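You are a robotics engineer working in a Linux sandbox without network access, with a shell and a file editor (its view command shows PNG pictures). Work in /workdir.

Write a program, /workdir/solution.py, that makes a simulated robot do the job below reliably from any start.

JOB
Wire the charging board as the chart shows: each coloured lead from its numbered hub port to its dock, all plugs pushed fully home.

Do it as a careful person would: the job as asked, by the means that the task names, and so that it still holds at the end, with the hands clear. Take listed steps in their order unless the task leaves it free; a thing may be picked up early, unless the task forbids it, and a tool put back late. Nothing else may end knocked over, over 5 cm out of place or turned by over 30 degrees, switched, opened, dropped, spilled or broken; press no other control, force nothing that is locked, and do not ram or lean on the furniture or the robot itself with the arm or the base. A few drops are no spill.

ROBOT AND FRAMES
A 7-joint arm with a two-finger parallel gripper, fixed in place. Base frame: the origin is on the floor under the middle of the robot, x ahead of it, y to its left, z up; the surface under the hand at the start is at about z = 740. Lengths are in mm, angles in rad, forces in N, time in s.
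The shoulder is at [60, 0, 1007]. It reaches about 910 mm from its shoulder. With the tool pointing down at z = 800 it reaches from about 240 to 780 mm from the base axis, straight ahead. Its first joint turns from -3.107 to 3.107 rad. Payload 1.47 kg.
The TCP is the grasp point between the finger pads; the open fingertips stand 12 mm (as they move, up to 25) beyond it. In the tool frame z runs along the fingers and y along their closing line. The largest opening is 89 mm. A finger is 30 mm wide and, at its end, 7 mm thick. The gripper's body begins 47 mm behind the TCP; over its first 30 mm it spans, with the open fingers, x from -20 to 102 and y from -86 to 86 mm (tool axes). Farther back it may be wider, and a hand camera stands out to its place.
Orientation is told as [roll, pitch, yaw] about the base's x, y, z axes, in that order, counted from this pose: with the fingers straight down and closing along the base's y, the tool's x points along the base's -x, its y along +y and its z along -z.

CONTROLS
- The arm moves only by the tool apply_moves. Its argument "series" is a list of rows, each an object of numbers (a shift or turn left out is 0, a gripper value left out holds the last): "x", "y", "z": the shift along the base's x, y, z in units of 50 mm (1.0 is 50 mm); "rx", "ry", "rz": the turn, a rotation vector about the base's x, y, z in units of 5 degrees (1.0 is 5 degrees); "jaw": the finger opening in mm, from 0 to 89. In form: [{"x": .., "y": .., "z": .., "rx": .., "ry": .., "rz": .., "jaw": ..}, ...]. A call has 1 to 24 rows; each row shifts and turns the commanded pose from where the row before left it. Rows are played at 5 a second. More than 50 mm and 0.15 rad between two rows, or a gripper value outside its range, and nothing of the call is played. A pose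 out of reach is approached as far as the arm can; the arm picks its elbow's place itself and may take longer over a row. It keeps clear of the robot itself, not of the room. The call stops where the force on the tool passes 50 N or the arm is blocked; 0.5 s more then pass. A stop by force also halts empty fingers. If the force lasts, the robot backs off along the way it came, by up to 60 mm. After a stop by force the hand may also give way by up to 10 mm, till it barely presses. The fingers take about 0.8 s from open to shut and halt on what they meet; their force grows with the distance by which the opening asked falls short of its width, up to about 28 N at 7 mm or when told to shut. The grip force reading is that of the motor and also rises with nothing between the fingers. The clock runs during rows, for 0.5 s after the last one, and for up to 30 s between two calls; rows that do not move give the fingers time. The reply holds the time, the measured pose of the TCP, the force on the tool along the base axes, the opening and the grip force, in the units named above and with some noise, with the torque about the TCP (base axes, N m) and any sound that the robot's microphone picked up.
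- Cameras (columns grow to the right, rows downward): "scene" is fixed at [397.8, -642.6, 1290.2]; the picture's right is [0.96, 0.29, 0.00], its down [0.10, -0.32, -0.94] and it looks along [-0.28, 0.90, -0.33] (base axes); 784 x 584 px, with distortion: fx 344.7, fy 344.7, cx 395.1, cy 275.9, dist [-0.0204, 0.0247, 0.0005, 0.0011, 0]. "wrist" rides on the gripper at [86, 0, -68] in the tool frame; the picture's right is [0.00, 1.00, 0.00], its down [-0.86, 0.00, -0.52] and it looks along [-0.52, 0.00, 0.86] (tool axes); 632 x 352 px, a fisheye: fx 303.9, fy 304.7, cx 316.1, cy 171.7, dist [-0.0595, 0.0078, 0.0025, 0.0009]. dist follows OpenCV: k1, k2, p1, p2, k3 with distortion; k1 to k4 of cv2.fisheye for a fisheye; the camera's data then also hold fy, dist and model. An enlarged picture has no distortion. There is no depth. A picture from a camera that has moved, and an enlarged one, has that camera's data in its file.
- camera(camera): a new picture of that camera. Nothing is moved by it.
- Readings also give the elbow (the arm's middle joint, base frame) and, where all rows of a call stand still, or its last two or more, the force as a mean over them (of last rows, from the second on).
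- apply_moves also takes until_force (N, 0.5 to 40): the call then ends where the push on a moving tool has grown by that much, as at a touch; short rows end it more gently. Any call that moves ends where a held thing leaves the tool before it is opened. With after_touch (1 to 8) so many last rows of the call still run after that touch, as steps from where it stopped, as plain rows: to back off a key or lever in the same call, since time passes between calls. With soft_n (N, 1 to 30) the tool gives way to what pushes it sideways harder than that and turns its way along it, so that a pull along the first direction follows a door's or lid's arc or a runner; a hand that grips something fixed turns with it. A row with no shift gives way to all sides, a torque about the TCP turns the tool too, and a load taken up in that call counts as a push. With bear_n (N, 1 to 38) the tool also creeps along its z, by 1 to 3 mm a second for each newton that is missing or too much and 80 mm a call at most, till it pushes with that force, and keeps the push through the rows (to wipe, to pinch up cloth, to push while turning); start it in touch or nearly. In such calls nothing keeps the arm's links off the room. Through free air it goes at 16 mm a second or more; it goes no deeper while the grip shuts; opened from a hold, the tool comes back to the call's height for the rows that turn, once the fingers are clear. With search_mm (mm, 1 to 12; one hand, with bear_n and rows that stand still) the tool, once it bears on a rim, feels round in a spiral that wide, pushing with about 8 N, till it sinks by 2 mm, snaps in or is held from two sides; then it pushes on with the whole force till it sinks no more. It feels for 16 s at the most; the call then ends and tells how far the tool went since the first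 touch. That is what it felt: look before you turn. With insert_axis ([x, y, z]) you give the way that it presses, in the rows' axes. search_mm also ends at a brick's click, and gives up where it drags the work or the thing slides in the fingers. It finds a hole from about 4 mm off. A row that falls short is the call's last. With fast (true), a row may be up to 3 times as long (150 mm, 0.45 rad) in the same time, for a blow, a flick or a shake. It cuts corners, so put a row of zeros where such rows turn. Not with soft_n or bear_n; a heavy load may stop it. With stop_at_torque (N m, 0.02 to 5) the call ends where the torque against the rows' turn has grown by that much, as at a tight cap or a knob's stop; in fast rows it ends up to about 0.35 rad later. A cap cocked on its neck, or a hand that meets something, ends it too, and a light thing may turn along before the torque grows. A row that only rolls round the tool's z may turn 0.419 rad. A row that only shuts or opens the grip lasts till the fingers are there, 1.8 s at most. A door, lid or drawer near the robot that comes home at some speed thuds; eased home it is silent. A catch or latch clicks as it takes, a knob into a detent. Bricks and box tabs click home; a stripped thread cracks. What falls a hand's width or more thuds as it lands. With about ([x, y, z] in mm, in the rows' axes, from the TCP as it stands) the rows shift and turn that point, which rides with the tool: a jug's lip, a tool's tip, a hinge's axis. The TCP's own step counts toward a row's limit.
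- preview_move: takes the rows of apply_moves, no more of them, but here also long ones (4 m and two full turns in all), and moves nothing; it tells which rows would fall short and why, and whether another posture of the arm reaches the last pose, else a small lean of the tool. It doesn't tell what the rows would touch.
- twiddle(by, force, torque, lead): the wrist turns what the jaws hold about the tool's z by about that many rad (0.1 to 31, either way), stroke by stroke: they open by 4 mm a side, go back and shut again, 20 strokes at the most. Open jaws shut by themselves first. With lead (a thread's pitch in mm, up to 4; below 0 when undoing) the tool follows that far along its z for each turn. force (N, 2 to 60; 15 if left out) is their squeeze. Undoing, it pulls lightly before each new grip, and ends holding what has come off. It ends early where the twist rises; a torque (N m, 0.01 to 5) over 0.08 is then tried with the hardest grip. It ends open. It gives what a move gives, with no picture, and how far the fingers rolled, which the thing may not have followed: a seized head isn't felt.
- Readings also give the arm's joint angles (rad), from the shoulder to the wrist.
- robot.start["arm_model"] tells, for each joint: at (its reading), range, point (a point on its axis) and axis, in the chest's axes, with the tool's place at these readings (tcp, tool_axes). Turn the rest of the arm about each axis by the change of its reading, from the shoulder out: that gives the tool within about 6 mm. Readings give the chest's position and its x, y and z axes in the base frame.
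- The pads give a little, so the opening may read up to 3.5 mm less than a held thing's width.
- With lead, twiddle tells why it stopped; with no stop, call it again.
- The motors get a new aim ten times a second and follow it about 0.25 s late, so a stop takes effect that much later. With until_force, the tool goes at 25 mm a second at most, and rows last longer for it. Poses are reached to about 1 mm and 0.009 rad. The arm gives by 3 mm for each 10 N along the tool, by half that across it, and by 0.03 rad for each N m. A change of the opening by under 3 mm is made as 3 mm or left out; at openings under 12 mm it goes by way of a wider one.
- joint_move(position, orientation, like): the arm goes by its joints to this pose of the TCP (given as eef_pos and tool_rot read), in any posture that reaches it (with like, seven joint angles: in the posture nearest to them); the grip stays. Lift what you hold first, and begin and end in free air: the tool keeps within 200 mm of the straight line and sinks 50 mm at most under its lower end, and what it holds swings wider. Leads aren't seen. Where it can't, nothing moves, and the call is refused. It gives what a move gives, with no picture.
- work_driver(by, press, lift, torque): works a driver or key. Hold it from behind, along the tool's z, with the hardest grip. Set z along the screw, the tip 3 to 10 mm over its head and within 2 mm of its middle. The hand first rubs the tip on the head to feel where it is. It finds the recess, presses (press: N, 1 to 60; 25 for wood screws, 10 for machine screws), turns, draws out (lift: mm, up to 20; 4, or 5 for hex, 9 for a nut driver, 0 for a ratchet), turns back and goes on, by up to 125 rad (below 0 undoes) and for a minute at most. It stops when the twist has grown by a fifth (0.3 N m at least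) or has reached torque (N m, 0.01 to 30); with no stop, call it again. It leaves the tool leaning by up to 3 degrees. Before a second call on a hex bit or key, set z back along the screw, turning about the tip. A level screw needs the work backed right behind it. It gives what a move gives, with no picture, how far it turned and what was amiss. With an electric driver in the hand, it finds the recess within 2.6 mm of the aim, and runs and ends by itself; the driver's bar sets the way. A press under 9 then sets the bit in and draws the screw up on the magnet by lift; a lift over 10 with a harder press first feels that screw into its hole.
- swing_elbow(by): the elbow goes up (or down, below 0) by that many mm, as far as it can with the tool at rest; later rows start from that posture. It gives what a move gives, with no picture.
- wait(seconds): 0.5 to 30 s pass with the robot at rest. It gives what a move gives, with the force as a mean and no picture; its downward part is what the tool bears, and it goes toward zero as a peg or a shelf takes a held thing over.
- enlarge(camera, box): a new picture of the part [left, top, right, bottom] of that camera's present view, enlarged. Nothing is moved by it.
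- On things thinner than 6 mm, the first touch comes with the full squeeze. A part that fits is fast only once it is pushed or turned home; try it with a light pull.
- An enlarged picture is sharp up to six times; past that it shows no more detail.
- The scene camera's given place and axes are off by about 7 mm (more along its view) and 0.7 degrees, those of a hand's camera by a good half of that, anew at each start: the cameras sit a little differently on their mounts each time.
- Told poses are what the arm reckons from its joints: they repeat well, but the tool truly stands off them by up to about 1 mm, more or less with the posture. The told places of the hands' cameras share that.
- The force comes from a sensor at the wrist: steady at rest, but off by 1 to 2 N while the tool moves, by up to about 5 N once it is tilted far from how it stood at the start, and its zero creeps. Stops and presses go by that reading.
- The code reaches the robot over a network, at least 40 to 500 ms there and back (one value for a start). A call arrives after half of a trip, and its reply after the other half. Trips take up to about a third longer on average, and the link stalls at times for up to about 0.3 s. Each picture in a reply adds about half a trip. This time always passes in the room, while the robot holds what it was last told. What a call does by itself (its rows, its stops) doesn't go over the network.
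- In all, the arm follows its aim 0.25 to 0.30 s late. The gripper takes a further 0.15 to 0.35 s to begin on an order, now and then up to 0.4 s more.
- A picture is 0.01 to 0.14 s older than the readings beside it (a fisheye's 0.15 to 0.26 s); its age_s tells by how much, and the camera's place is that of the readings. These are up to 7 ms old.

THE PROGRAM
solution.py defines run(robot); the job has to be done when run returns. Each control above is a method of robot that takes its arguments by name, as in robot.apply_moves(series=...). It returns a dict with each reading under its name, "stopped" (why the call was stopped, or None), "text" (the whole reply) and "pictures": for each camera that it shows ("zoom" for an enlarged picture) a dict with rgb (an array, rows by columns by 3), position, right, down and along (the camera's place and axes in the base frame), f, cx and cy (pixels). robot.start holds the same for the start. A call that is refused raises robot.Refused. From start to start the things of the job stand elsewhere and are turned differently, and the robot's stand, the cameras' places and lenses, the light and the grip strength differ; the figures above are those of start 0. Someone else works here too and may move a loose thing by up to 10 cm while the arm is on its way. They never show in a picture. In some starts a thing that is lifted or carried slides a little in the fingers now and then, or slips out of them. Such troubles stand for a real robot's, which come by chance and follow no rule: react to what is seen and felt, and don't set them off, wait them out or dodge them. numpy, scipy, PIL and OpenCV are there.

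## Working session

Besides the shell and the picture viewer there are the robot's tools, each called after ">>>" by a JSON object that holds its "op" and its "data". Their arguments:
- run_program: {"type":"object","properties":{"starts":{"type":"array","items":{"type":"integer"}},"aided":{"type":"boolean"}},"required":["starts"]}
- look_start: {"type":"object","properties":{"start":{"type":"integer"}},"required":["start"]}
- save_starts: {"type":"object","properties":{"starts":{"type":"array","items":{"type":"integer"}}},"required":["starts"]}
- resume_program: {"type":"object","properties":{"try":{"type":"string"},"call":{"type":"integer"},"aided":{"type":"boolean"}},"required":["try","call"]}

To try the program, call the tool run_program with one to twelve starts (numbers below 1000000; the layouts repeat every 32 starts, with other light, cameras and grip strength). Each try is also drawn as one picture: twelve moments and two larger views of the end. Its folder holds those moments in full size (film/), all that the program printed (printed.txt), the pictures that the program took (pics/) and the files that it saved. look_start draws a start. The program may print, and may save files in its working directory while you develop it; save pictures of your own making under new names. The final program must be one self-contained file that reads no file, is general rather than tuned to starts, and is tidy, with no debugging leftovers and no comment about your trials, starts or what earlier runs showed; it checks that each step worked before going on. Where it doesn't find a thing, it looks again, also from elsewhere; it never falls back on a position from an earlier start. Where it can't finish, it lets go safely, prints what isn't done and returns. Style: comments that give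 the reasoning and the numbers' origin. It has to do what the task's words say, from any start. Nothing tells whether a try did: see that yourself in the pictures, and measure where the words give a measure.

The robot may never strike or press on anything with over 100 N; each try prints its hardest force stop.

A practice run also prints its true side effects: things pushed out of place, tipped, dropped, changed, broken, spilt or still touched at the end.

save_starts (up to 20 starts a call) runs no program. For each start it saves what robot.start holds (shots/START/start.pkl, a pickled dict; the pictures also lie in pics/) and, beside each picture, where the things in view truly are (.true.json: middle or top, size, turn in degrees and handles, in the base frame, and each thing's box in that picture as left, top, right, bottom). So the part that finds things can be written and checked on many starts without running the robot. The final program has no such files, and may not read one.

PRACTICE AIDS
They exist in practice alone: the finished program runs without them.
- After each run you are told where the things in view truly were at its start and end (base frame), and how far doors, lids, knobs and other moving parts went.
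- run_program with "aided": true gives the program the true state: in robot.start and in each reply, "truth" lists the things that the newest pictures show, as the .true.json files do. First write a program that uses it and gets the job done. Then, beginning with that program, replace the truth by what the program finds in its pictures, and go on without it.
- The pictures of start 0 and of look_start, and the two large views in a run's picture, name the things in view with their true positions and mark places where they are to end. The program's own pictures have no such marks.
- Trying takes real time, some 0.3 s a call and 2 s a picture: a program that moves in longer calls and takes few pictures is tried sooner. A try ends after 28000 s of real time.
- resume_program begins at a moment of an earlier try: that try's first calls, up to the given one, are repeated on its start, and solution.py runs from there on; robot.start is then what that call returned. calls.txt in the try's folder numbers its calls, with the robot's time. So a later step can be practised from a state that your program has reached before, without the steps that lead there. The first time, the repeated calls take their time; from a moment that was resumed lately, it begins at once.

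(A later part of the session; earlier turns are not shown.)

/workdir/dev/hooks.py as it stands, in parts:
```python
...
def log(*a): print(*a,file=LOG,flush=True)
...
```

```bash
cd /workdir; cat dev/src/60_survey.py
```

```text
# ---------------------------------------------------------------------------------------------------- the table


class Grasp:
    """Where the fingers come down on the table, their heading and their opening."""

    def __init__(self, point, yaw, opening):
        self.point, self.yaw, self.opening = at_height(point, TABLE), yaw, opening

    def area(self, alongs, sides):
        return grid(self.point, heading(self.yaw), np.array(alongs), heading(self.yaw + np.pi / 2), np.array(sides))

    def tcp(self, tilt):
        """The TCP's place when the fingertips, which are 30 wide, touch the table with one corner."""
        return self.point + UP * 15 * abs(np.sin(tilt)) + attitude(self.yaw, tilt)[:, 2] * FINGERTIP


def grasp_of(plug):
    """The grasp by which a plug is plugged in: heading its way, with 5 mm to spare on either side."""
    return Grasp(plug.along(-GRIP), plug.yaw, plug.kind.width + 10)


class Survey:
    """A map of the leads on the table before the board, at 1 mm a cell, from three views straight down.

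    seated and plugs hold the poses of the ends that are in their sockets and of those that lie loose.
    """

    US = span(-500, 500, 1)
    NS = span(-330, 10, 1)
    STATIONS = (-270, 0, 270)  # where along the board the views are taken

    def __init__(self, views, board, ends):
        self.board = board
        self.views = views #DEV
        self.points = grid(board.point(0, 0, TABLE + CABLE), board.u, self.US, board.n, self.NS)
        self.edge = self.table_edge(views[1])
        self.seated = {}
        for end in ends:
            plug = end.seated(board).fitted(views[self.station(end.u)], IN_SOCKET)
            if plug.support > (0.35 if end.home else 0.6):  # one that has snapped in may be half under a cable
                self.seated[end] = plug
        maps = [view.sample(self.points, view.colours, cv2.INTER_NEAREST) for view in views]
        self.colours = np.choose(self.station(self.US), maps)
        self.colours[self.NS > -1] = 0
        self.plugs = {}
        for colour in COLOURS:
            loose = [end for end in ends if end.colour == colour and end not in self.seated]
            if loose:
                found = [plug for view, u in zip(views, self.STATIONS) for plug in self.spot(view, u, loose)]
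                self.assign(loose, found)

    def shows_home(self, end):
        """Whether a plug sits square and against its socket's face, within what so far a view can tell."""
        plug = self.seated.get(end)
        return plug is not None and self.board.local(plug.front)[1] > -2 and abs(wrap(plug.yaw - self.board.yaw)) < 0.13

    def station(self, u):
        return np.argmin([abs(u - station) for station in self.STATIONS], axis=0)

    def table_edge(self, view):
        """The n at which the table's grey begins."""
        _, saturation, value = hsv(view.sample(self.points[:, abs(self.US) < 150]))
        grey = ((saturation < 0.22) & (value > 0.6 * np.median(value))).mean(axis=1) > 0.5
        return self.NS[np.argmax(np.cumsum(0.5 - grey))]

    def cells(self, points):
        """Row and column of the map for each point."""
        u, n, _ = np.moveaxis(self.board.local(points), -1, 0)
        return (np.clip(np.round(n - self.NS[0]).astype(int), 0, len(self.NS) - 1),
                np.clip(np.round(u - self.US[0]).astype(int), 0, len(self.US) - 1))

    def spot(self, view, station, loose):
        """Plugs of a lead in one view: thick places of its colour, tried with a template and then fitted."""
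        colour = loose[0].colour
        colours = view.colours.copy()
        for plug in self.seated.values():
            colours[grown(plug.silhouette(view), 3)] = len(COLOURS) + 1
        colours = view.sample(self.points, colours, cv2.INTER_NEAREST)
        own = (colours == COLOURS[colour]).astype(np.float32)
        cover = np.maximum(own, 0.4 * (colours > 0))  # another lead may lie across the plug
        in_view = (abs(self.US - station) < 160 + abs(self.US) // 4) & (self.NS[:, None] < 0)
        thick = (cv2.blur(own, (9, 9)) > 0.7) & in_view  # a cable fills under half of such a square
        middles = self.points[::2, ::2][thick[::2, ::2]]
        if not len(middles):
            return []
        # The template, ahead and left of the body's middle: on body and sleeve; before the tip and beside both.
        inside = [*product(range(-12, 13, 3), (-4, 0, 4)), *product(range(-27, -14, 2), (-1, 1))]
        outside = [*product((17, 19), (-4, -2, 0, 2, 4)), *product((-25, -22, -19), (-8, -6, 6, 8)),
                   *product((-10, -3, 3, 10), (-12, 12))]
        yaws = np.radians(np.arange(0, 360, 7.5))
        scores = np.zeros((len(yaws), len(middles)))
        for score, yaw in zip(scores, yaws):
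            for offsets, seen, weight in ((inside, cover, 1.0), (outside, own, -0.7)):
                score += weight * seen[self.cells(middles[:, None] + offsets @ attitude(yaw)[:, :2].T)].mean(axis=1)
        found = []
        while scores.max() > 0.6 and len(found) < 5 * len(loose):
            i, j = np.unravel_index(scores.argmax(), scores.shape)
            front = middles[j] + heading(yaws[i]) * BODY / 2
            found += [lying(colour, end.kind, front, yaws[i], view) for end in loose]
            scores[np.ix_(np.cos(yaws - yaws[i]) > 0, distance(middles, middles[j]) < BODY / 2)] = 0
        return found

    def assign(self, loose, found):
        """Give a lead's loose ends the best fits that are not one and the same plug; a poor fit is none."""
        def overlap(one, other):
            return np.all(abs((one.middle - other.middle) @ attitude(one.yaw)) < (26, 9, 20))

        def score(choice):
            plugs = [plug for plug in choice if plug is not None]
            return -1.0 if len(plugs) == 2 and overlap(*plugs) else sum(merit(plug) - 0.45 for plug in plugs)

        options = [[None] + [plug for plug in found if plug.kind is end.kind] for end in loose]
        best = max(product(*options), key=score)
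        self.plugs.update({end: plug for end, plug in zip(loose, best) if plug is not None})

    def pieces(self, colour):
        """The map with a number for each unbroken piece of that colour, specks left out."""
        _, labels, stats, _ = cv2.connectedComponentsWithStats((self.colours == COLOURS[colour]).astype(np.uint8))
        return labels * (stats[labels, cv2.CC_STAT_AREA] > 30)

    def cuts(self, cells, colour):
        """Whether what lies on these cells crosses over a lead, which then shows in pieces that end there."""
        return len(set(self.pieces(colour)[grown(cells, 3)]) - {0}) > 1

    def lies_on(self, lead, other):
        return lead is not other and self.cuts(self.colours == COLOURS[lead.colour], other.colour)

    def free_part(self, end):
        """The cells and the path of a lead from this plug to where it first passes under another."""
        path, pieces = self.trace(self.plugs[end]), self.pieces(end.colour)
        labels = pieces[self.cells(path)]
        own = labels[1:9].max()  # these points lie on the plug
        return (pieces == own) & (pieces > 0), path[:np.flatnonzero(labels == own)[-1] + 1]

    def trace(self, plug):
        """Points 4 mm apart from a plug's front along its cable, also under others; it prefers to go straight on."""
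        own = np.maximum(self.colours == COLOURS[plug.colour], 0.6 * (self.colours > 0))
        own = cv2.GaussianBlur(own, (0, 0), 1.2)
        path = [at_height(plug.along(-x), TABLE) for x in span(0, BODY + 8, 4)]
        yaw, turns = plug.yaw + np.pi, span(-0.6, 0.6, 0.06)
        while len(path) < (CABLE_LENGTH + BODY) / 4:
            ways = np.array([heading(yaw + turn) for turn in turns])
            feelers = path[-1] + ways[:, None] * span(3, 13, 2)[:, None]
            scores = own[self.cells(feelers)].mean(axis=1) - 0.3 * turns ** 2
            if scores.max() < 0.35:
                break
            yaw += turns[scores.argmax()]
            path.append(path[-1] + 4 * heading(yaw))


class Planner(Survey):
    """A survey that also tells where the fingers can take hold and where there is room to put a lead.

    Grasps at the failed points are not tried again, and the dice keep a plan that achieves nothing from recurring.
    Scores count in millimetres of free room round a plug.
    """

    SLACK_REACH = CABLE_LENGTH - 90  # so far from its anchor a plug still leaves its cable slack

    def __init__(self, views, board, ends, failed, dice):
        super().__init__(views, board, ends)
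        self.failed, self.dice = failed, dice

    def reachable(self, grasp):
        """Whether the hand gets there past the board, the things on it and the seated plugs.

        Beside the opening the fingers stand out by 34 at the sockets' height and by 52 at the boxes' tops. The
        body and the camera pass over the boxes, but not the things on them, which begin 39 behind the faces; the
        body's corners are cut off. The arm reaches 720 at the table.
        """
        half, local = grasp.opening / 2, self.board.local
        u, n, _ = local(grasp.area((-17, 0, 17), span(-half - 34, half + 34, 4))).T
        knuckles = local(grasp.area((-15, 15), (-half - 52, half + 52)))[..., 1].max()
        body = local(grasp.area((-103, 55), (-86, 86)))[..., 1].max()
        corner = 40 * abs(np.sin(2 * (grasp.yaw - self.board.yaw)))
        return (knuckles < -3 and body < 36 + corner
                and local(grasp.point)[1] > self.edge + 4 and radius(grasp.point) < 700
                and not any(np.any((abs(u - end.u) < 11) & (n > -48)) for end in self.seated))

    def open_to(self, grasp, colour, width):
        """Whether the fingers would come down on the bare table, with one plug or cable of that width between them."""
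        if any(distance(grasp.point, point) < 10 for point in self.failed) or not self.reachable(grasp):
            return False
        sides = span(-grasp.opening / 2 - 8, grasp.opening / 2 + 8, 1)  # the fingertips are 30 x 7
        seen = self.colours[self.cells(grasp.area(span(-17, 17, 1), sides))]
        own = (seen == COLOURS[colour]) & (abs(sides) < grasp.opening / 2 - 1)[:, None]
        strands = np.sum(own[1:] > own[:-1], axis=0)
        doubled = ((strands > 1) & (width == CABLE)) | (own.sum(axis=0) > 1.25 * width + 3)
        return np.sum((seen > 0) & ~own) < 8 and np.sum(doubled) < 8

    def can_grip(self, end):
        return end in self.plugs and self.open_to(grasp_of(self.plugs[end]), end.colour, end.kind.width)

    def pinch_at(self, point, yaw, width, colour):
        """The narrowest free grasp on a lead that runs through the point along yaw, or None."""
        yaw += np.pi * (np.cos(yaw - bearing(point)) > 0)  # heading toward the robot, the last joint is mid-range
        ways = product((10, 18, 28), (0, 0.3, -0.3, 0.55, -0.55), (0, np.pi))
        grasps = (Grasp(point, yaw + twist + flip, width + gap) for gap, twist, flip in ways)
        return next((grasp for grasp in grasps if self.open_to(grasp, colour, width)), None)

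    def pinches(self, end, path):
        """Free grasps along the path from a plug, each with the path up to it."""
        for i in range(len(path) - 4):
            chord = path[max(i - 4, 0)] - path[i + 4]
            width = end.kind.width if i < 13 else CABLE  # up to 52 mm back the pads reach the plug
            grasp = self.pinch_at(path[i], np.arctan2(chord[1], chord[0]), width, end.colour)
            if grasp is not None:
                yield grasp, path[:i + 1]

    def any_pinch(self, colour):
        """A free grasp anywhere on a lead, but not where its cable hangs in the air from a socket."""
        own = self.points[self.colours == COLOURS[colour]]
        seated = [plug for plug in self.seated.values() if plug.colour == colour]
        for point in self.dice.permutation(own)[:80]:
            near = own[distance(own, point) < 12]
            way = np.linalg.svd(near - near.mean(axis=0), full_matrices=False)[2][0]
            grasp = self.pinch_at(near.mean(axis=0), np.arctan2(way[1], way[0]), CABLE, colour)
            if grasp is not None and all(distance(point, plug.front) > 130 for plug in seated):
                return grasp
        raise Trouble(f"no free place to take hold of the {colour} lead is to be seen")

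    def room(self, gone):
        """For each cell, how far it is from the row of plugs, the table's edge and the leads, but for what is gone."""
        room = cv2.distanceTransform(((self.colours == 0) | gone).astype(np.uint8), cv2.DIST_L2, 3)
        return np.minimum(room, np.minimum(-55 - self.NS, self.NS - self.edge)[:, None])

    def places(self, off_edge, off_board):
        """Points of the table, 10 mm apart, that the arm reaches with ease."""
        places = self.points[::10, ::10].reshape(-1, 3) - CABLE * UP
        u, n, _ = self.board.local(places).T
        places = places[(abs(u) < 450) & (n < -off_board) & (n > self.edge + off_edge) & (radius(places) < 650)]
        if not len(places):
            raise Trouble("no room is to be seen between the board and the table's edge")
        return places

    def tether(self, end, places):
        """How far places are from where the lead's other end is held; 0 if that is loose."""
        return distance(places, end.other.anchor(self.board)) * (end.other in self.seated)

    def fenced(self, start, places, colour):
        """For each place, whether another lead that is plugged in lies across the way there."""
        wired = grown(np.isin(self.colours, [COLOURS[end.colour] for end in self.seated if end.colour != colour]), 8)
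        return wired[self.cells(start + (places - start) * span(0, 1, 0.04)[:, None, None])].any(axis=0)

    def free_place(self, end, near):
        """A place with room to put this plug down and take it again."""
        places = self.places(60, 135)
        room = self.room(self.colours == COLOURS[end.colour])[self.cells(places)]
        taut = np.maximum(self.tether(end, places) - self.SLACK_REACH, 0)
        return places[np.argmax(np.minimum(room, 45) - 0.12 * distance(places, at_height(near, TABLE)) - taut)]

    def landing(self, end):
        """Where the lead's other plug is to lie once this end is plugged in: with the cable neither taut nor looped."""
        places = self.places(70, 125)
        room = self.room(self.colours == COLOURS[end.colour])[self.cells(places)]
        chord = distance(places, end.anchor(self.board))
        onward = distance(places, self.board.point(end.other.u, -150, TABLE))
        scores = (np.minimum(room, 70) - 0.5 * np.maximum(chord - self.SLACK_REACH, 0)
                  - 0.25 * np.maximum(250 - chord, 0) - 0.02 * onward + self.dice.normal(0, 1, len(places)))
        log('  landing', self.board.local(places[scores.argmax()]), f'room {room[scores.argmax()]:.0f} chord {chord[scores.argmax()]:.0f}') #DEV
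        return places[scores.argmax()]

    def plan_pull(self, ends):
        """An end, a pinch near it, a place to draw that to and a turn, such that the plug comes to lie in the clear."""
        places = self.places(60, 90)
        plans = []
        for end in filter(self.plugs.get, ends):
            trace = self.trace(self.plugs[end])[:60]
            for grasp, path in list(self.pinches(end, trace))[::3]:
                plans.append(self.best_pull(end, grasp, path, trace[len(path) + 2] - path[-1], places))
        if plans:
            return max(plans, key=lambda plan: plan[0])[1:]
        # No plug or no pinch near one is to be seen: draw any part of the lead some 120 mm on, to show more of it.
        end = ends[0]
        grasp = self.any_pinch(end.colour)
        room = self.room(self.colours == COLOURS[end.colour])[self.cells(places)]
        scores = (np.minimum(room, 50) / 2 - 0.2 * abs(distance(places, grasp.point) - 120)
                  - np.maximum(self.tether(end, places) - self.tether(end, grasp.point), 0)
                  - 30 * self.fenced(grasp.point, places, end.colour))
        return end, grasp, places[np.argmax(scores + self.dice.normal(0, 3, len(places)))], 0.0

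    def best_pull(self, end, grasp, path, onward, places):
        """The score and the plan of the best pull from one pinch, beyond which the cable runs onward (12 mm of it)."""
        stretch = cv2.polylines(np.zeros_like(self.colours), [np.array(self.cells(path)[::-1], np.int32).T],
                                isClosed=False, color=1, thickness=40)
        room = self.room((self.colours == COLOURS[end.colour]) & (stretch > 0))
        way = places - grasp.point
        far = distance(places, grasp.point) + 1e-6
        # On a short length of cable the plug goes along as on a rod; on a long one it trails as on a string.
        plug, length = grasp_of(self.plugs[end]).point, max(4.0 * len(path) - GRIP, 0)
        trailing = places + (plug - places) * np.minimum(length / (distance(places, plug)[:, None] + 1e-6), 1)
        stiff = np.exp(-(length / 90) ** 2)
        ends_at = stiff * (plug + way) + (1 - stiff) * trailing
        half_wired = end.other in self.seated
        scores = (np.minimum(room[self.cells(ends_at)], 50) + 0.3 * np.minimum(room[self.cells(places)], 25)
                  - 0.04 * far - 0.2 * np.maximum(far - 220, 0)  # a long pull stirs up the other leads
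                  - 100 * (far < 65)  # a short one springs back
                  - 0.04 * length - 0.5 * max(length - 90, 0) * half_wired  # a long tail makes loops
                  - 30 * self.fenced(grasp.point, places, end.colour)
                  + 15 * np.minimum(way @ onward / (12 * far) - 0.3, 0)  # a cable draws its plug, but can't push it
                  - np.maximum(self.tether(end, places) + length - CABLE_LENGTH + 70, 0)
                  + self.dice.normal(0, 1.5, len(places)))
        place = places[scores.argmax()]
        # A plug that points away from the wired end leaves its cable without a loop.
        x, y, _ = place - self.board.point(end.other.u, -150, TABLE)
        turn = np.clip(wrap(np.arctan2(y, x) - self.plugs[end].yaw), -1.2, 1.2) if half_wired and length < 30 else 0.0
        return scores.max(), end, grasp, place, turn

    def plan_peel(self, ends):
        """One of these ends, a pinch near it, and the place and turn that swing its free part off the other leads.

        The part is taken to swing as a whole about a hinge on its path. None if no such swing is worth making.
        """
        plans = []
        for end in ends:
            cells, path = self.free_part(end)
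            grasp, held = next(self.pinches(end, path[:36]), (None, path))
            room = self.room(cells)
            # Room wanted: 30 round the plug, 20 along the cable, less toward where that passes under the other lead.
            wanted = np.minimum(np.arange(len(path))[::-1] - 4.0, 20)
            wanted[:8] = 30
            for hinge, turn in product(range(len(held) + 6, len(path), 2), span(-1, 1, 0.05)):
                swung = np.r_[path[hinge] + (path[:hinge] - path[hinge]) @ attitude(turn).T, path[hinge:]]
                clear = np.min(room[self.cells(swung)][wanted > 0] / wanted[wanted > 0])
                place = swung[len(held) - 1]
                if (clear > 0.3 and self.board.local(swung[0])[1] > self.edge + 50
                        and self.reachable(Grasp(place, grasp.yaw + turn, grasp.opening))):
                    bend = abs(turn) / (hinge - len(held))  # a sharp bend springs back
                    score = min(clear, 0.8) - distance(place, grasp.point) / 500 - 5 * bend
                    plans.append((score, end, grasp, place, turn))
        if not plans:
            return None
        _, end, grasp, place, turn = max(plans, key=lambda plan: plan[0])
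        return (end, grasp, place, turn) if distance(place, grasp.point) > 20 else None
```

```bash
cd /workdir; grep -n "Kind(" dev/src/50_plugs.py; sed -n 1,75p dev/src/50_plugs.py; python3 - <<'E'
import glob,re
for f in sorted(glob.glob('runs/0[23][0489]_*/log.txt')):
    if int(f.split('/')[1][:3])<24: continue
    kind=None
    for l in open(f):
        if l.startswith('  hover'): kind=l.split()[1]
        if l.startswith('  push') and kind=='barrel':
            t=re.findall(r'-?\d+\.\d/-?\d+\*?',l)
            print(f.split('/')[1],kind,' '.join(t[-6:]))
E
```

```text
44:USB_A = Kind(width=17.0, height=10.0, tip=9.0)
45:USB_C = Kind(width=13.0, height=10.0, tip=6.0)
46:BARREL = Kind(width=11.5, height=11.5, tip=10.0)


# ---------------------------------------------------------------------------------------------------- the plugs


BODY = 28.0  # the length of a plug's body, behind its metal tip
RELIEF = 10.0  # the length of the tapering sleeve behind that
CABLE = 4.0  # the cable's thickness
CABLE_LENGTH = 420.0  # from plug to plug
GRIP = 21.0  # the pads' middle behind a plug's front: they are 30 wide, so they stay 6 short of the socket's face
PIVOT = 17.0  # the middle of what the pads then cover of the body, about which a plug pitches between them

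# How far a plug may be from a guess: along and about its own axes (ahead, left, up).
ON_TABLE = np.array([6.0, 6.0, 1.0, 0.1, 0.07, 0.3])
IN_HAND = np.array([3.0, 3.0, 2.0, 0.005, 0.15, 0.005])  # flat pads let it slide and pitch, but not turn otherwise
IN_SOCKET = np.array([3.0, 3.0, 0.3, 0.02, 0.02, 0.15])


def cone(front, front_radius, rear, rear_radius):
    angles = np.linspace(0, 2 * np.pi, 16, endpoint=False)
    return np.array([[x, r * np.cos(a), r * np.sin(a)]
                     for x, r in ((front, front_radius), (rear, rear_radius)) for a in angles])


class Kind:
    """The shape of a plug: its coloured body and sleeve, each as a convex set of points, and its tip's length."""

    def __init__(self, width, height, tip):
        self.width, self.tip = width, tip
        if width == height:
            body = cone(0, width / 2, -BODY, width / 2)
        else:  # a box with edges rounded by 1.9
            corners = np.array(list(product((-1, 1), repeat=3))) * (np.array([BODY, width, height]) / 2 - 1.9)
            rounding = np.array([d for d in product((-1, 0, 1), repeat=3) if any(d)])
            rounding = 1.9 * rounding / np.linalg.norm(rounding, axis=1, keepdims=True)
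            body = (corners[:, None] + rounding).reshape(-1, 3) - [BODY / 2, 0, 0]
        self.parts = [body, cone(-BODY, 4.2, -BODY - RELIEF, 2.7)]

    def resting(self, roll):
        """The height of its axis when it lies on the table, rolled that far."""
        return np.max(self.parts[0] @ attitude(0, 0, roll)[2])


USB_A = Kind(width=17.0, height=10.0, tip=9.0)
USB_C = Kind(width=13.0, height=10.0, tip=6.0)
BARREL = Kind(width=11.5, height=11.5, tip=10.0)
USB_A.name, USB_C.name, BARREL.name = "USB-A", "USB-C", "barrel" #DEV


class Plug:
    """A plug's pose: the middle of its body's front face and its axes (ahead, left, up).

    support is the part of its outline that a picture bears out, from 0 to 1.
    """

    def __init__(self, colour, kind, front, axes, support=0.0):
        self.colour, self.kind, self.front, self.axes, self.support = colour, kind, front, axes, support
        self.yaw = np.arctan2(axes[1, 0], axes[0, 0])
        self.rise = np.arcsin(axes[2, 0])
        self.roll = np.arctan2(axes[2, 1], axes[2, 2])
        self.on_side = abs(np.sin(self.roll)) > 0.5
        self.middle = self.along(-BODY / 2)
        self.tip = self.along(kind.tip)

    def along(self, x):
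        return self.front + x * self.axes[:, 0]

    def placed(self, pos, axes):
        """This pose, given in a frame at pos with those axes, in the outer frame."""
        return Plug(self.colour, self.kind, pos + axes @ self.front, axes @ self.axes, self.support)

    def seen_from(self, pos, axes):
        """This pose in a frame at pos with those axes."""
        return self.placed(-pos @ axes, axes.T)

024_start10 barrel 4.9/8 6.7/9 8.3/9* 9.3/9* 9.3/15* 9.4/18*
024_start10 barrel 1.6/13 1.5/18 4.8/15 5.2/18 5.5/21 9.5/16*
024_start15 barrel 3.8/10 4.4/13 4.7/15 5.3/17 8.8/14* 9.4/19*
024_start15 barrel 3.8/9 4.4/12 5.3/13 5.6/16 8.7/14* 9.4/16*
024_start18 barrel 3.9/9 4.4/13 4.7/15 5.3/18 9.6/14* 9.5/18*
024_start18 barrel 4.2/10 4.7/13 5.1/16 7.9/14 9.0/14* 9.4/19*
024_start22 barrel 4.0/8 4.8/11 5.3/13 8.3/10* 9.6/12* 9.6/16*
024_start22 barrel 3.3/7 3.9/10 4.3/12 4.7/15 7.2/14 9.0/15*
024_start26 barrel 4.0/11 4.4/14 4.9/17 5.3/19 5.8/22 9.6/17*
024_start26 barrel 4.1/14 4.8/17 5.1/19 6.2/21 7.8/21 10.6/17*
024_start27 barrel 4.7/9 5.5/11 7.8/11 8.9/10* 9.1/14* 9.2/19*
024_start27 barrel 3.4/11 3.9/14 4.1/16 4.6/18 4.7/21 8.4/17*
024_start29 barrel 4.0/9 4.7/13 5.0/15 7.2/15 9.3/15* 9.3/19*
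024_start29 barrel 4.1/9 5.0/13 5.4/14 8.5/12* 9.7/15* 9.6/19*
024_start30 barrel 3.9/9 4.5/13 5.0/14 5.5/17 9.5/13* 9.4/16*
024_start30 barrel 3.5/10 4.0/12 4.2/14 4.6/17 5.4/21 8.8/17*
024_start4 barrel 1.7/10 4.5/9 5.0/12 5.5/15 8.7/12* 9.5/16*
024_start4 barrel 4.2/10 4.9/13 5.2/16 8.2/13* 9.4/14* 9.4/19*
024_start5 barrel 3.9/9 4.1/10 5.1/14 8.2/11* 9.6/12* 9.6/17*
024_start5 barrel 3.6/10 3.9/12 4.6/15 4.9/18 5.1/20 8.9/17*
024_start8 barrel 3.7/12 3.9/13 4.6/17 5.1/20 5.5/22 9.6/16*
024_start8 barrel 4.2/7 5.1/9 6.9/10 8.6/10* 9.2/14* 9.4/17*
024_start9 barrel 4.7/8 5.0/9 6.9/10 8.4/10* 9.5/14* 9.5/18*
024_start9 barrel 5.2/7 5.4/9 7.8/9 9.3/9* 9.5/13* 9.6/15*
028_start64 barrel 4.2/11 4.7/14 5.2/16 8.8/12* 9.5/15* 9.3/19*
028_start64 barrel 4.8/9 6.3/9 8.3/10* 9.4/11* 9.5/14* 9.6/18*
028_start65 barrel 2.0/12 4.3/8 4.7/11 5.6/16 9.2/11* 9.3/15*
028_start65 barrel 4.4/9 5.0/11 7.9/10* 9.2/10* 9.7/14* 9.4/18*
028_start66 barrel 3.8/9 4.5/10 5.2/13 6.8/14 9.2/14* 9.3/18*
028_start66 barrel 3.9/12 4.1/14 4.5/17 5.2/20 5.5/21 9.1/18*
028_start67 barrel 3.6/10 4.0/14 4.4/17 4.6/19 5.0/22 9.2/17*
028_start67 barrel 3.7/11 4.1/14 4.6/18 4.8/19 5.0/21 8.8/18*
028_start69 barrel 3.7/10 3.9/12 4.9/15 5.1/18 8.5/15* 9.5/17*
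028_start69 barrel 4.1/8 4.6/12 5.3/14 8.5/10* 9.3/13* 9.3/17*
028_start71 barrel 4.6/7 5.3/9 7.2/9 9.3/9* 9.5/13* 9.5/16*
028_start71 barrel 3.6/13 4.4/15 4.7/16 4.6/19 5.2/22 9.4/17*
028_start76 barrel 3.5/10 4.1/12 4.6/14 5.1/16 6.3/16 9.0/16*
028_start76 barrel 1.8/13 3.9/13 4.4/16 5.1/19 5.3/21 9.6/17*
028_start77 barrel 3.8/9 4.8/11 5.5/14 7.8/13 9.4/13* 9.6/17*
028_start77 barrel 4.2/8 4.4/9 5.5/12 8.2/10* 9.5/11* 9.5/16*
028_start82 barrel 4.8/8 6.2/9 8.2/9* 9.6/10* 9.6/15* 9.6/19*
028_start82 barrel 5.6/20 5.7/25 5.6/29 5.7/32 5.8/34 5.9/38
028_start82 barrel 5.4/26 5.4/28 5.4/31 5.5/34 8.0/32 9.8/33*
028_start92 barrel 2.0/9 3.7/9 4.4/13 5.0/15 7.0/14 8.8/15*
028_start92 barrel 3.5/10 3.9/12 4.6/15 4.9/17 5.2/19 8.2/17*
028_start93 barrel 4.1/8 4.3/10 5.0/13 7.6/11 9.0/11* 9.3/17*
028_start93 barrel 4.4/8 4.8/10 5.2/13 8.3/10* 9.3/14* 9.4/18*
028_start94 barrel 3.8/6 4.7/9 6.8/9 7.7/9 9.5/10* 9.5/17*
028_start94 barrel 3.9/11 4.4/14 5.0/17 5.1/19 9.0/14* 9.3/21*
029_start110 barrel 4.2/8 4.6/10 5.4/12 7.2/13 9.5/12* 9.6/15*
029_start110 barrel 3.9/8 4.9/9 5.7/13 6.5/13 8.4/13* 9.7/16*
029_start114 barrel 1.4/12 3.8/9 4.5/14 4.9/16 7.1/14 8.5/16*
029_start114 barrel 3.9/8 4.5/11 5.0/13 8.6/10* 9.4/11* 9.5/18*
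030_start102 barrel 3.9/8 4.9/11 5.5/13 7.3/12 9.2/13* 9.3/16*
030_start102 barrel 3.2/10 3.9/14 4.3/17 4.6/18 5.0/21 8.9/16*
030_start112 barrel 3.8/9 4.3/12 4.7/15 5.2/17 5.8/19 8.6/16*
030_start112 barrel 1.5/13 4.0/13 4.2/15 4.8/18 5.1/20 8.7/17*
030_start113 barrel 4.7/10 5.4/12 6.9/12 8.7/12* 9.8/14* 9.8/19*
030_start113 barrel 4.8/9 6.3/10 8.2/11 10.1/11* 10.1/14* 10.1/19*
030_start115 barrel 3.8/9 4.1/10 5.2/14 6.4/14 8.3/14* 9.3/16*
030_start115 barrel 3.7/11 4.1/14 4.4/18 4.8/20 5.2/23 9.7/18*
030_start116 barrel 4.0/9 4.5/12 5.0/14 6.3/14 8.7/14* 9.6/17*
030_start116 barrel 4.6/8 5.0/12 5.5/14 9.3/10* 9.9/15* 9.8/18*
030_start117 barrel 4.4/16 4.7/18 5.7/20 6.3/22 7.2/23 11.0/21*
030_start117 barrel 4.1/8 4.6/10 5.9/12 6.9/12 8.7/12* 9.1/16*
030_start118 barrel 3.8/9 4.0/12 4.5/15 5.3/16 8.3/14* 9.4/16*
030_start118 barrel 3.8/11 4.0/13 4.5/16 4.9/18 5.5/21 9.7/17*
030_start119 barrel 4.3/9 5.1/11 6.9/12 8.5/11* 9.5/13* 9.5/17*
030_start119 barrel 3.6/11 3.8/13 4.6/16 5.1/19 7.8/16 9.4/17*
030_start120 barrel 4.1/8 4.4/9 5.0/11 8.2/10* 9.6/10* 9.5/15*
030_start120 barrel 4.2/11 4.5/13 5.3/14 9.2/12* 9.5/15* 9.5/18*
030_start121 barrel 4.6/9 5.4/11 7.5/9 9.1/10* 9.1/14* 9.1/16*
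030_start121 barrel 5.3/9 6.7/9 8.4/9* 9.7/11* 9.7/14* 9.7/18*
030_start125 barrel 4.4/8 5.3/11 7.4/11 9.0/10* 9.3/15* 9.3/20*
030_start125 barrel 2.5/8 3.7/9 4.0/11 5.0/15 5.3/19 8.2/15*
030_start127 barrel 4.5/7 5.3/9 6.8/9 9.0/9* 9.3/12* 9.4/19*
030_start127 barrel 4.3/9 5.0/11 6.4/11 8.9/11* 9.2/14* 9.5/19*
```

```bash
cd /workdir; python3 - <<'E'
import glob,re,numpy as np
nom={'barrel':9.5,'USB-A':8.9,'USB-C':6.3}
for f in sorted(glob.glob('runs/0*/log.txt')):
    if int(f.split('/')[1][:3])<14: continue
    kind=None; ff=[]; out=[]
    for l in open(f):
        if l.startswith('  hover'): kind=l.split()[1]
        if l.startswith('  grip'):
            try:
                w,x=map(float,l.split()[1:3])
                if w>9: ff.append(x)
            except: pass
        if l.startswith('  push') and kind in nom:
            t=re.findall(r'(-?\d+\.\d)/(-?\d+)(\*?)',l)
            if not t: continue
            pre=[int(b) for a,b,c in t if not c]; sn=[(float(a),int(b)) for a,b,c in t if c]
            out.append(f"{kind[-1]}{max(pre)}"+(f":{sn[-1][0]-nom[kind]:+.1f}" if sn else f":NO@{t[-1][0]}"))
    if out: print(f.split('/')[1],f'{np.median(ff):.1f}',' '.join(out))
E
```

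```text
014_start0 27.8 A16:-0.2 C14:-0.1 A18:-0.2 C15:-0.5 A13:+0.0 l14:-0.1 A15:-0.1 l17:+0.0
014_start13 27.6 A9:-0.1
017_start1 28.0 A15:+0.0 C14:+0.1 A15:-0.1 l14:+0.2 A14:+0.3 l14:+0.0 A13:+0.2 C11:+0.1
017_start13 28.0 A10:+0.2 C9:+0.1 A16:+0.3 l12:+0.1 A19:+0.0 l13:-0.3 A9:+0.0 C15:+0.2
017_start20 27.9 A13:+0.4 l20:-0.1 A9:+0.3 A9:+0.0 C11:+0.0 A9:+0.0 l21:-0.4 C16:+0.0
017_start3 27.9 A15:+0.1 C18:+0.1 A18:+0.1 l19:-2.0 A14:+0.0 l21:+0.2 A11:-0.4 A22:-2.4 C15:+0.2
017_start6 25.1 A12:+0.2 C21:+0.3 A12:+0.2 l14:+0.3 A11:-0.2 C14:+0.2 A14:+0.0 l9:+0.3
017_start7 24.8 A17:+0.1 C9:+0.1 A19:+0.3 l12:+0.0 A10:+0.1 C16:+0.2 A19:-0.2 l19:-0.1
019_start13 27.4 A9:+0.0 C13:+0.0
020_start1 27.9 A12:-0.1 C17:+0.0 A13:+0.2 l14:+0.0 l13:+0.0 A14:+0.1 A12:+0.1 C11:+0.1
020_start13 27.8 A9:-0.2 C10:+0.2 A15:-0.2 l13:-0.1 l16:-0.1 A15:-0.4 A9:+0.0 C16:+0.2
020_start20 28.0 A16:+0.0 l21:+0.0 C14:+0.1 A9:+0.1 C11:+0.1 A10:+0.1 l21:+0.2 l15:NO@0.9 l24:+0.0 A9:+0.0
020_start3 27.9 C22:+0.1 A16:+0.3 l20:-0.5 A14:-0.2 C16:+0.0 A10:-0.2 A16:-0.1 l21:-1.0
020_start6 24.9 A12:+0.0 C19:+0.3 A14:-0.1 l14:+0.2 C13:+0.4 A12:+0.1
020_start7 25.0 C10:+0.5 A18:-0.1 A13:+0.0 l9:+0.0 C17:+0.2 A9:+0.0 l18:+0.7 A19:+0.0
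021_start11 27.8 C17:+0.0 A28:+0.9 A13:-0.1 l18:+0.0 A19:+0.0 l10:+0.0 l33:NO@14.7 A13:+0.1
021_start12 27.9 A9:+0.2 C17:+0.4 A9:+0.0 l20:-0.2 A14:+0.3 C20:+0.3 l17:+0.2 A15:+0.0
021_start14 28.2 A14:-0.2 l17:-0.1 A10:+0.0 C13:+0.3 C35:NO@14.9 C34:NO@12.6 A16:-0.2 l18:+0.1 A14:+0.0 C20:-0.6
021_start16 27.8 A17:+0.0 C14:-0.1 A14:+0.2 l14:-0.3 A13:+0.1 l14:-0.4 A19:-0.1 C20:-0.1
021_start17 27.8 A12:+0.1 C19:+0.0 A12:-0.2 l18:+0.1 A13:+0.1 C13:+0.3 A9:-0.2 l12:-0.1
021_start19 27.7 A10:+0.0 l19:-0.5 A9:+0.2 C14:-0.1 A9:+0.2 C21:+0.0 l12:+0.1 A19:+0.1
021_start2 28.0 A13:+0.0 l18:+0.2 A11:+0.0 C9:+0.0 A15:+0.0 A13:-0.2 C16:-0.3
021_start21 27.9 l10:-0.1 A18:+0.2 A14:-0.1 l11:+0.0 A34:NO@13.5
021_start24 27.9 A11:-0.1 l18:-1.5 A14:-0.2 C10:-0.1 C16:NO@0.6 C16:-0.1 A16:+0.2 A14:+0.0 l16:-0.1
021_start25 27.9 A9:+0.0 C9:+0.3 A19:-0.1 l11:+0.1 A10:+0.2 C18:+0.2
021_start31 27.8 A17:-0.1 l18:-0.5 A13:-0.2 C12:-0.5 A11:+0.0 l10:-0.1 A21:-0.1 C13:+0.1
021_start6 24.8 A12:-0.1 C19:+0.3 A13:+0.2 l14:-0.2 A11:+0.2 C14:+0.0 l9:+0.0 A15:-0.1
023_start11 28.0 A13:+0.1 l19:+0.1 A13:+0.0 C15:+0.1 A12:-0.1 C20:-0.6 A19:+0.1 l9:+0.1
023_start2 27.8 A12:-0.1 C9:+0.2 A15:-0.1 l17:+0.3 l16:-0.2 A10:-0.3 A11:-0.1 C19:+0.3
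023_start21 27.9 A16:-0.1 l12:+0.2 A9:+0.2 C14:+0.1 A19:+0.1 C13:+0.3 A15:-0.1 l12:-0.1
023_start23 27.8 A11:-0.1 l17:+0.0 A22:+0.3 C12:-0.1 A16:-0.2 C11:+0.0 A12:-0.2 l14:-0.2
023_start25 27.9 A12:+0.5 C9:+0.3 A14:+0.1 l17:-0.2 A18:+0.1 l10:+0.3 A11:-0.1 C20:+0.1
023_start28 27.9 A21:+0.0 C20:+0.0 A12:+0.0 C12:+0.2 l18:+0.3 A9:-0.1 A9:+0.1 l16:-0.9
023_start34 28.1 A10:+0.2 C11:+0.0 A15:-0.3 C15:+0.2 A9:-0.1 l13:+0.0 l9:+0.2 A10:-0.1
023_start38 27.9 A22:+0.0 C14:+0.1 A9:-0.2 C10:+0.1 A12:+0.0 l14:-0.1 A14:+0.0 l18:+0.1 C9:+0.1
023_start43 28.1 A16:+0.1 C12:+0.0 A13:+0.0 C18:+0.0 A10:-0.1 l19:-0.9 A14:-0.2 l16:-0.1
023_start53 27.9 C14:+0.1 A9:+0.2 A11:+0.0 A11:+0.2 l24:-0.7 C17:+0.0 A14:+0.3 l19:-0.8
023_start57 27.9 A14:-0.2 l18:+0.0 A9:+0.0 l14:+0.0 A11:+0.1 C11:+0.2 A9:-0.1 C14:+0.1
023_start6 25.0 A11:+0.2 C15:-0.1 A12:-0.1 l17:-0.3 A15:+0.0 l9:+0.1 A10:-0.1 C12:+0.2
024_start10 28.1 A14:-0.1 l9:-0.1 A16:+0.0 C12:+0.2 A12:-0.1 C9:+0.2 A17:-0.1 l21:+0.0
024_start15 27.9 A15:+0.0 l17:-0.1 A15:-0.3 C12:-0.1 A9:+0.1 C12:+0.2 A9:+0.0 l16:-0.1
024_start18 27.8 A19:+0.0 C10:-0.3 A15:-0.2 l18:+0.0 A20:-0.4 A11:+0.0 C19:-0.4 l16:-0.1
024_start22 27.9 A15:+0.0 l13:+0.1 C15:+0.2 A13:+0.0 A15:-0.2 C10:+0.4 A15:+0.2 l15:-0.5
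024_start26 28.0 A10:-0.1 C16:+0.0 A14:+0.1 l22:+0.1 A10:-0.2 l21:+1.1 A18:+0.1 C19:+0.2
024_start27 28.1 A10:+0.0 l11:-0.3 C11:+0.2 A13:+0.1 A10:+0.0 C9:+0.2 A16:+0.0 l21:-1.1
024_start29 28.1 A16:+0.1 l15:-0.2 A13:+0.0 l14:+0.1 A9:+0.1 C11:+0.0 A13:+0.1 C9:+0.2
024_start30 27.9 A11:+0.1 l17:-0.1 A28:-0.8 C19:+0.0 A15:+0.0 C12:+0.2 A9:+0.3 l21:-0.7
024_start4 27.9 A12:+0.1 l15:+0.0 A18:+0.3 A13:+0.1 C14:+0.1 C10:+0.3 A13:+0.0 l16:-0.1
024_start5 25.8 l14:+0.1 A9:+0.1 l20:-0.6 A9:-0.1 A17:-0.2 C13:+0.0 A14:-0.2 C10:-0.3
024_start8 27.8 A9:+0.2 C9:+0.3 A18:+0.0 l22:+0.1 A13:-0.3 C14:+0.1 A9:+0.0 l10:-0.1
024_start9 28.0 A11:+0.0 C9:+0.0 A17:-0.3 l10:+0.0 A16:+0.2 l10:+0.1 A9:+0.1 C13:+0.4
028_start64 27.9 C16:+0.2 A19:+0.1 A11:-0.2 l16:-0.2 A12:+0.1 l9:+0.1 A19:+0.0 C11:+0.2
028_start65 28.1 A12:+0.2 C13:-0.1 A9:+0.0 l16:-0.2 A10:+0.0 l11:-0.1 C10:+0.3 A17:-0.1
028_start66 27.9 A21:+1.4 C13:+0.1 A15:+0.0 l14:-0.2 A11:+0.2 l21:-0.4 A10:+0.1 C19:+0.0
028_start67 25.8 A10:-0.2 C15:+0.1 C19:-0.1 A11:+0.1 A15:+0.0 l22:-0.3 A18:-0.1 l21:-0.7
028_start69 28.0 l18:+0.0 A11:-0.1 l14:-0.2 A18:+0.2 A20:-0.2 C15:-0.1 A21:-0.3 C13:+0.1
028_start71 27.7 A9:+0.0 C20:+0.0 A18:+0.1 l9:+0.0 A17:-0.1 l22:-0.1 A12:+0.3 C13:-0.1
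028_start76 27.9 A13:-0.1 l16:-0.5 A16:-0.2 A19:-0.2 l21:+0.1 C17:+0.3 A17:-0.1 C17:-0.1
028_start77 27.8 A9:-0.2 l14:+0.1 A15:-0.1 C15:NO@0.8 C16:+0.3 A16:+0.0 C11:-0.1 A13:-0.2 l12:+0.0
028_start82 27.8 A11:+0.2 C10:+0.2 A12:-0.1 l9:+0.1 A10:-0.1 l38:NO@5.9 A10:+0.1 C14:+0.1 l34:+0.3
028_start92 27.9 A10:+0.3 C9:-0.1 A12:+0.1 C15:+0.5 l15:-0.7 A9:-0.1 A13:+0.0 l19:-1.3
028_start93 27.9 A19:+0.0 l13:-0.2 A19:-0.2 C15:+0.0 A15:+0.1 C18:+0.1 A13:+0.0 l13:-0.1
028_start94 27.9 A13:-0.2 l9:+0.0 A10:+0.0 C18:+0.3 A10:+0.0 C9:+0.1 A15:+0.1 l19:-0.2
029_start110 28.0 A14:+0.2 l13:+0.1 A12:-0.1 C11:+0.4 A14:-0.2 l13:+0.2 A16:+0.1 C14:-0.1
029_start114 27.7 A15:+0.0 C13:+0.3 A10:+0.0 l16:-1.0 A20:-0.1 l13:+0.0 A10:+0.0 C14:+0.0
030_start102 27.8 A10:-0.2 C14:+0.0 A13:-0.2 l13:-0.2 A9:-0.1 l21:-0.6 A14:-0.2 C12:+0.1 C25:NO@14.2
030_start112 28.1 A13:+0.0 l19:-0.9 A9:+0.2 C15:-0.1 A11:-0.1 C16:+0.2 A14:+0.2 l20:-0.8
030_start113 28.0 A13:+0.3 l12:+0.3 A18:+0.1 A15:+0.1 C13:+0.0 C17:+0.1 l11:+0.6 A15:+0.0
030_start115 27.8 A17:+0.2 C16:-0.1 A12:-0.2 l14:-0.2 A9:-0.1 C13:-0.2 A9:+0.1 l23:+0.2
030_start116 28.1 A14:-0.1 C10:+0.1 A9:+0.1 l14:+0.1 A11:+0.1 C9:-0.1 A17:+0.0 l14:+0.3
030_start117 28.1 A10:-0.1 C18:-0.2 A13:+0.0 l23:+1.5 A9:+0.0 l12:-0.4 A21:+0.1 C14:+1.3
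030_start118 26.9 A12:+0.5 C14:NO@0.2 C13:+0.0 C14:+0.2 A14:+0.1 l16:-0.1 A16:+0.3 l21:+0.2 A30:+0.8
030_start119 27.8 A9:-0.1 C8:+0.2 A11:-0.1 l12:+0.0 A12:+0.3 C15:+0.1 A14:-0.2 l19:-0.1
030_start120 27.9 A11:+0.0 C11:-0.1 A11:+0.2 l11:+0.0 A30:+1.3 C10:+0.1 A18:-0.4 l14:+0.0
030_start121 27.9 A12:+0.0 C10:+0.2 A10:+0.1 A15:+0.1 l11:-0.4 l9:+0.2 A27:-0.3 C16:+0.1
030_start125 27.8 A13:-0.3 l11:-0.2 A11:-0.1 C16:+0.3 A10:-0.5 C9:+0.0 l19:-1.3 A17:+0.1
030_start127 27.9 A9:+0.0 C14:+0.1 A13:-0.1 l9:-0.1 A10:+0.1 l11:+0.0 A14:+0.1 C10:+0.1
```

```bash
cd /workdir; cut -c1-220 runs/030_start125/log.txt | sed -n '/^--- 4 /,/^--- 15 /p'
```

```text
--- 4 t=509 edge -276.0 next: blue; seated 0.89/+1.5/1 0.95/+1.2/-0 0.94/+1.6/0 
    bB:-273,-192,155(0.96) gA:-123,-221,-53(0.86) gB:-156,-173,-58(0.93) rA:61,-73,67(0.97) rB:83,-17,67(0.98)
connect blue plug for the face brush
  hover USB-C 0.96 [-275.3 -193.3  744.2] [-2.   0.5 -0.2] [-1.4  0.3]
  touch 0.3 [-0.4 -0.5  0.3] 0.14
  grip 12.8 27.6
  sight 1.00 [ 25.3  -0.2 -21.9] [-1.9 -0.2  6.6] 16.2 None 13.1 [ 1.3  0.7  0.   1.6 -0.2  0.7 -2.6]
  regrip
  touch 3.6 [0.3 0.2 3.5] 0.14
TROUBLE the fingers met something 4 mm above the table
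@ 580.1
--- 5 t=597 edge -276.0 next: blue; seated 0.77/+1.3/1 0.95/+1.2/0 0.96/+1.1/0 
    bB:-167,-101,-9(0.84) gA:-122,-220,-53(0.94S) gB:-155,-173,-54(0.95) rA:61,-73,68(0.97) rB:84,-17,67(0.97)
pull [-182.7 -164.9  740. ] 156 14 [ -70. -210.  740.]
  between 0.76 0.2353846153846154
TROUBLE the blue lead is not where it was seen
@ 610.0
--- 6 t=623 edge -276.0 next: blue; seated 0.85/+1.0/1 0.94/+1.1/0 0.96/+1.4/1 
    bB:-167,-101,-9(0.82) gA:-123,-221,-54(0.86) gB:-155,-173,-54(0.97) rA:61,-73,67(0.98) rB:83,-17,67(0.98)
pull [-226.4 -191.4  740. ] -124 22 [  30. -200.  740.]
  between 1.0 0.0
  touch 0.1 [0.6 0.1 0.1] 0.00
  grip 3.2 27.4
@ 665.9
--- 7 t=681 edge -277.0 next: blue; seated 0.91/+0.8/1 0.98/+1.1/-0 0.96/+1.5/1 
    bB:118,-130,-39(0.98) gA:-121,-221,-52(0.93) gB:-153,-176,-53(0.94) rA:61,-73,67(0.98) rB:84,-18,68(0.95)
connect blue plug for the face brush
  hover USB-C 0.96 [ 117. -130.  744.] [-0.2  0.7 -1.5] [-0.2  0.6]
  touch -0.1 [ 0.3  0.7 -0.2] 0.14
  grip 13.1 27.5
  sight 1.00 [ 26.7  -0.7 -27.4] [-0.2 -0.7  0.6] 0.7 [ 0.8 -0.   0. ] 12.8 [ 1.2  0.7  0.2  1.6 -0.2  0.7 -2.5]
  face [-0.8  0.7  7.3] -2.5
  push [ 0.1 -1.1 -0.1] -1.1/-0 -0.8/1 0.2/3 0.7/5 0.9/7 1.6/12 2.3/13 2.7/16 6.6/12* 6.6/16* end [-0.5  6.7 -0. ] [-0.9 -0.5 -0.1]
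@ 771.3
--- 8 t=790 edge -276.0 next: red; seated 0.90/+1.1/-0 0.89/+1.3/-0 0.91/+1.1/0 0.94/+1.7/-0 
    gA:-154,-176,-52(0.89S) gB:-121,-222,-58(0.70) rA:61,-73,67(0.96) rB:83,-17,67(0.98)
connect red plug for port 4
  hover USB-A 0.96 [ 59.  -73.5 743.9] [-1.4  0.8 -0.7] [-0.5 -0.3]
  touch 0.1 [-0.2 -0.1  0.1] 0.14
  grip 16.7 27.5
  SHORT [ 11.1  12.8 -25.8] 0.0 [0.92, 0.41, 0.03, 2.01, 0.18, 0.67, 1.87] [0.91, 0.0, 0.03, 2.22, 0.17, 0.87, 1.88] 1299.9 stopped in row 8: the held thing left the tool; the commanded pose is now the measured one
TROUBLE the lead slipped out of the fingers
@ 823.4
--- 9 t=838 edge -276.0 next: red; seated 0.85/+1.4/0 0.90/+1.1/-0 0.96/+1.4/1 0.96/+1.6/1 
    gA:-153,-176,-51(0.88S) gB:-122,-223,-57(0.65) rA:14,-128,76(0.98) rB:82,-17,55(0.99)
connect red plug for port 4
  hover USB-A 0.97 [  12.  -128.6  744. ] [-1.6  1.1  0. ] [-0.6 -0.2]
  touch -0.0 [ 0.6  0.  -0.1] 0.14
  grip 16.7 27.8
  SHORT [ 13.9  15.5 -72.3] -0.01 [1.09, 0.29, -0.05, 2.19, 0.24, 0.62, 1.78] [1.1, 0.12, -0.05, 2.22, 0.19, 0.76, 1.82] 1292.0 stopped in row 4: the held thing left the tool; the commanded pose is now the measured one
TROUBLE the lead slipped out of the fingers
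@ 867.5
--- 10 t=882 edge -277.0 next: red; seated 0.88/+0.9/0 0.86/+1.3/-1 0.94/+1.0/1 0.97/+1.4/1 
    gA:-153,-176,-53(0.86S) gB:-122,-223,-57(0.62) rA:3,-138,73(0.97) rB:82,-17,54(0.97)
connect red plug for port 4
  hover USB-A 0.97 [   1.2 -138.6  743.9] [-1.3  0.9 -0.9] [-0.5  0.1]
  touch -0.0 [-0.   0.7 -0. ] 0.14
  grip 16.7 27.7
  landing [ 280. -160.  740.] room 105 chord 251
  sight 1.00 [ 30.3  -0.9 -27.5] [ 0.7 -0.9  1.1] 0.8 [ 0.3 -0.   0. ] 16.7 [ 1.   0.5  0.   2.  -0.   0.6 -3. ]
  face [-0.3  1.4  7.5] -2.9
  push [-0.8 -1.8  0.3] -1.8/-0 -1.0/0 0.1/-0 0.7/2 2.3/6 2.9/8 3.6/10 4.9/9 7.4/11* 7.9/12* 8.4/17* end [-0.1  8.7  0.6] [ 0.1 -1.4  1.7]
@ 1019.1
--- 11 t=1037 edge -277.0 next: red; seated 0.88/+1.3/0 0.86/+1.2/-1 0.96/+1.1/-0 0.96/+1.5/1 0.84/+1.5/-0 
    gA:-121,-221,-53(0.76) gB:-155,-178,-54(0.88) rB:267,-186,-79(0.98)
connect red plug for the lash curler
  hover USB-C 0.96 [ 266.9 -186.6  744.1] [-0.6 -0.6 -0.5] [-0.1  0.4]
  touch -0.1 [ 0.5  0.4 -0.2] 0.14
  grip 12.8 27.2
  sight 1.00 [ 25.4  -0.9 -27.5] [-0.8 -0.9  0.5] -0.2 [ 0.4 -0.  -0.1] 13.1 [ 0.9  0.5 -0.2  1.9  0.2  0.6  2.9]
  face [-0.1 -0.2  7.8] -2.7
  push [ 0.1 -1.2 -0.4] -1.2/-0 -0.4/1 0.6/3 1.6/6 2.4/8 3.3/9 5.4/9* 6.4/12* 6.3/16* end [ 0.1  6.4 -0.6] [ 0.  -0.  -0.3]
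@ 1120.4
--- 12 t=1139 edge -277.0 next: green; seated 0.90/+1.3/-0 0.88/+1.3/-1 0.92/+1.0/-0 0.94/+1.6/1 0.80/+1.3/-0 0.82/+0.9/1 
    gA:-154,-176,-53(0.89S) gB:-122,-223,-58(0.66)
pull [-187.1 -201.4  740. ] -56 14 [-250. -170.  740.]
  between 1.0 0.0
  touch 0.0 [ 0.6 -0.5  0. ] 0.00
  grip 3.2 28.5
@ 1170.2
--- 13 t=1187 edge -276.0 next: green; seated 0.89/+1.4/-0 0.87/+1.4/-0 0.92/+1.2/0 0.96/+1.3/1 0.83/+1.5/-1 0.83/+1.3/1 
    gA:-121,-221,-51(0.96S) gB:-215,-144,-47(0.96)
connect green plug for the flosser
  hover barrel 0.95 [-215.6 -144.6  744.9] [-0.6  0.2 -0.2] [-0.   7.4]
  touch 0.2 [-0.5 -0.1  0.2] 0.14
  grip 11.2 28.0
  SWING [0.3 0.2 0.6] [ 1.5  0.3  0.1  1.3 -0.2  1.6 -1.6] [ 2.   0.2 -0.6  1.4  0.2  1.4  2.7] 5.8 None
  SHORT [ -0.4   0.2 -95.5] 0.0 [2.0, 0.1, -0.52, 1.57, 0.24, 1.13, 2.63] [1.98, 0.06, -0.5, 1.52, 0.26, 1.13, 2.63] 1297.0 stopped in row 3: the held thing left the tool; the commanded pose is now the measured one
TROUBLE the lead slipped out of the fingers
@ 1236.5
--- 14 t=1250 edge -277.0 next: green; seated 0.55/+1.2/-0 0.89/+0.7/0 0.94/+1.2/0 0.96/+1.0/1 0.83/+1.2/-0 0.81/+0.8/2 
    gA:-111,-213,-165(0.86) gB:-243,-143,92(0.94)
connect green plug for the flosser
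  hover barrel 0.93 [-244.4 -143.1  748.2] [-1.2  1.4  2.6] [-14.    6.8]
  touch 0.2 [0.3 0.1 0.2] -0.04
  grip 11.2 27.5
  SWING [ 0.1 -0.4  0.1] [1.4 0.2 0.1 1.4 0.1 1.5 2.1] [ 2.   0.2 -0.6  1.4  0.2  1.4  2.6] 1.8 None
  landing [  10. -180.  740.] room 77 chord 322
  sight 0.93 [ 29.   -0.9 -21.2] [-0.2 -0.9  2.2] 4.3 [0.5 0.  0.4] 11.2 [ 1.2  0.7 -0.7  1.8  0.8  0.7  2.3]
  face [-0.1  0.8  7.9] -2.7
  push [ 0.6 -1.2  0.8] -1.2/-0 -0.4/0 0.8/2 1.8/5 2.5/8 3.7/9 4.0/11 5.0/15 5.3/19 8.2/15* end [0.3 8.2 0.1] [ 1.  -0.6 -0.5]
@ 1381.5
--- 15 t=1400 edge -277.0 next: green; seated 0.94/+1.1/0 0.83/+1.1/-1 0.94/+1.2/1 0.95/+1.5/-0 0.95/+0.2/1 0.84/+1.4/-0 0.83/+0.9/1 
```

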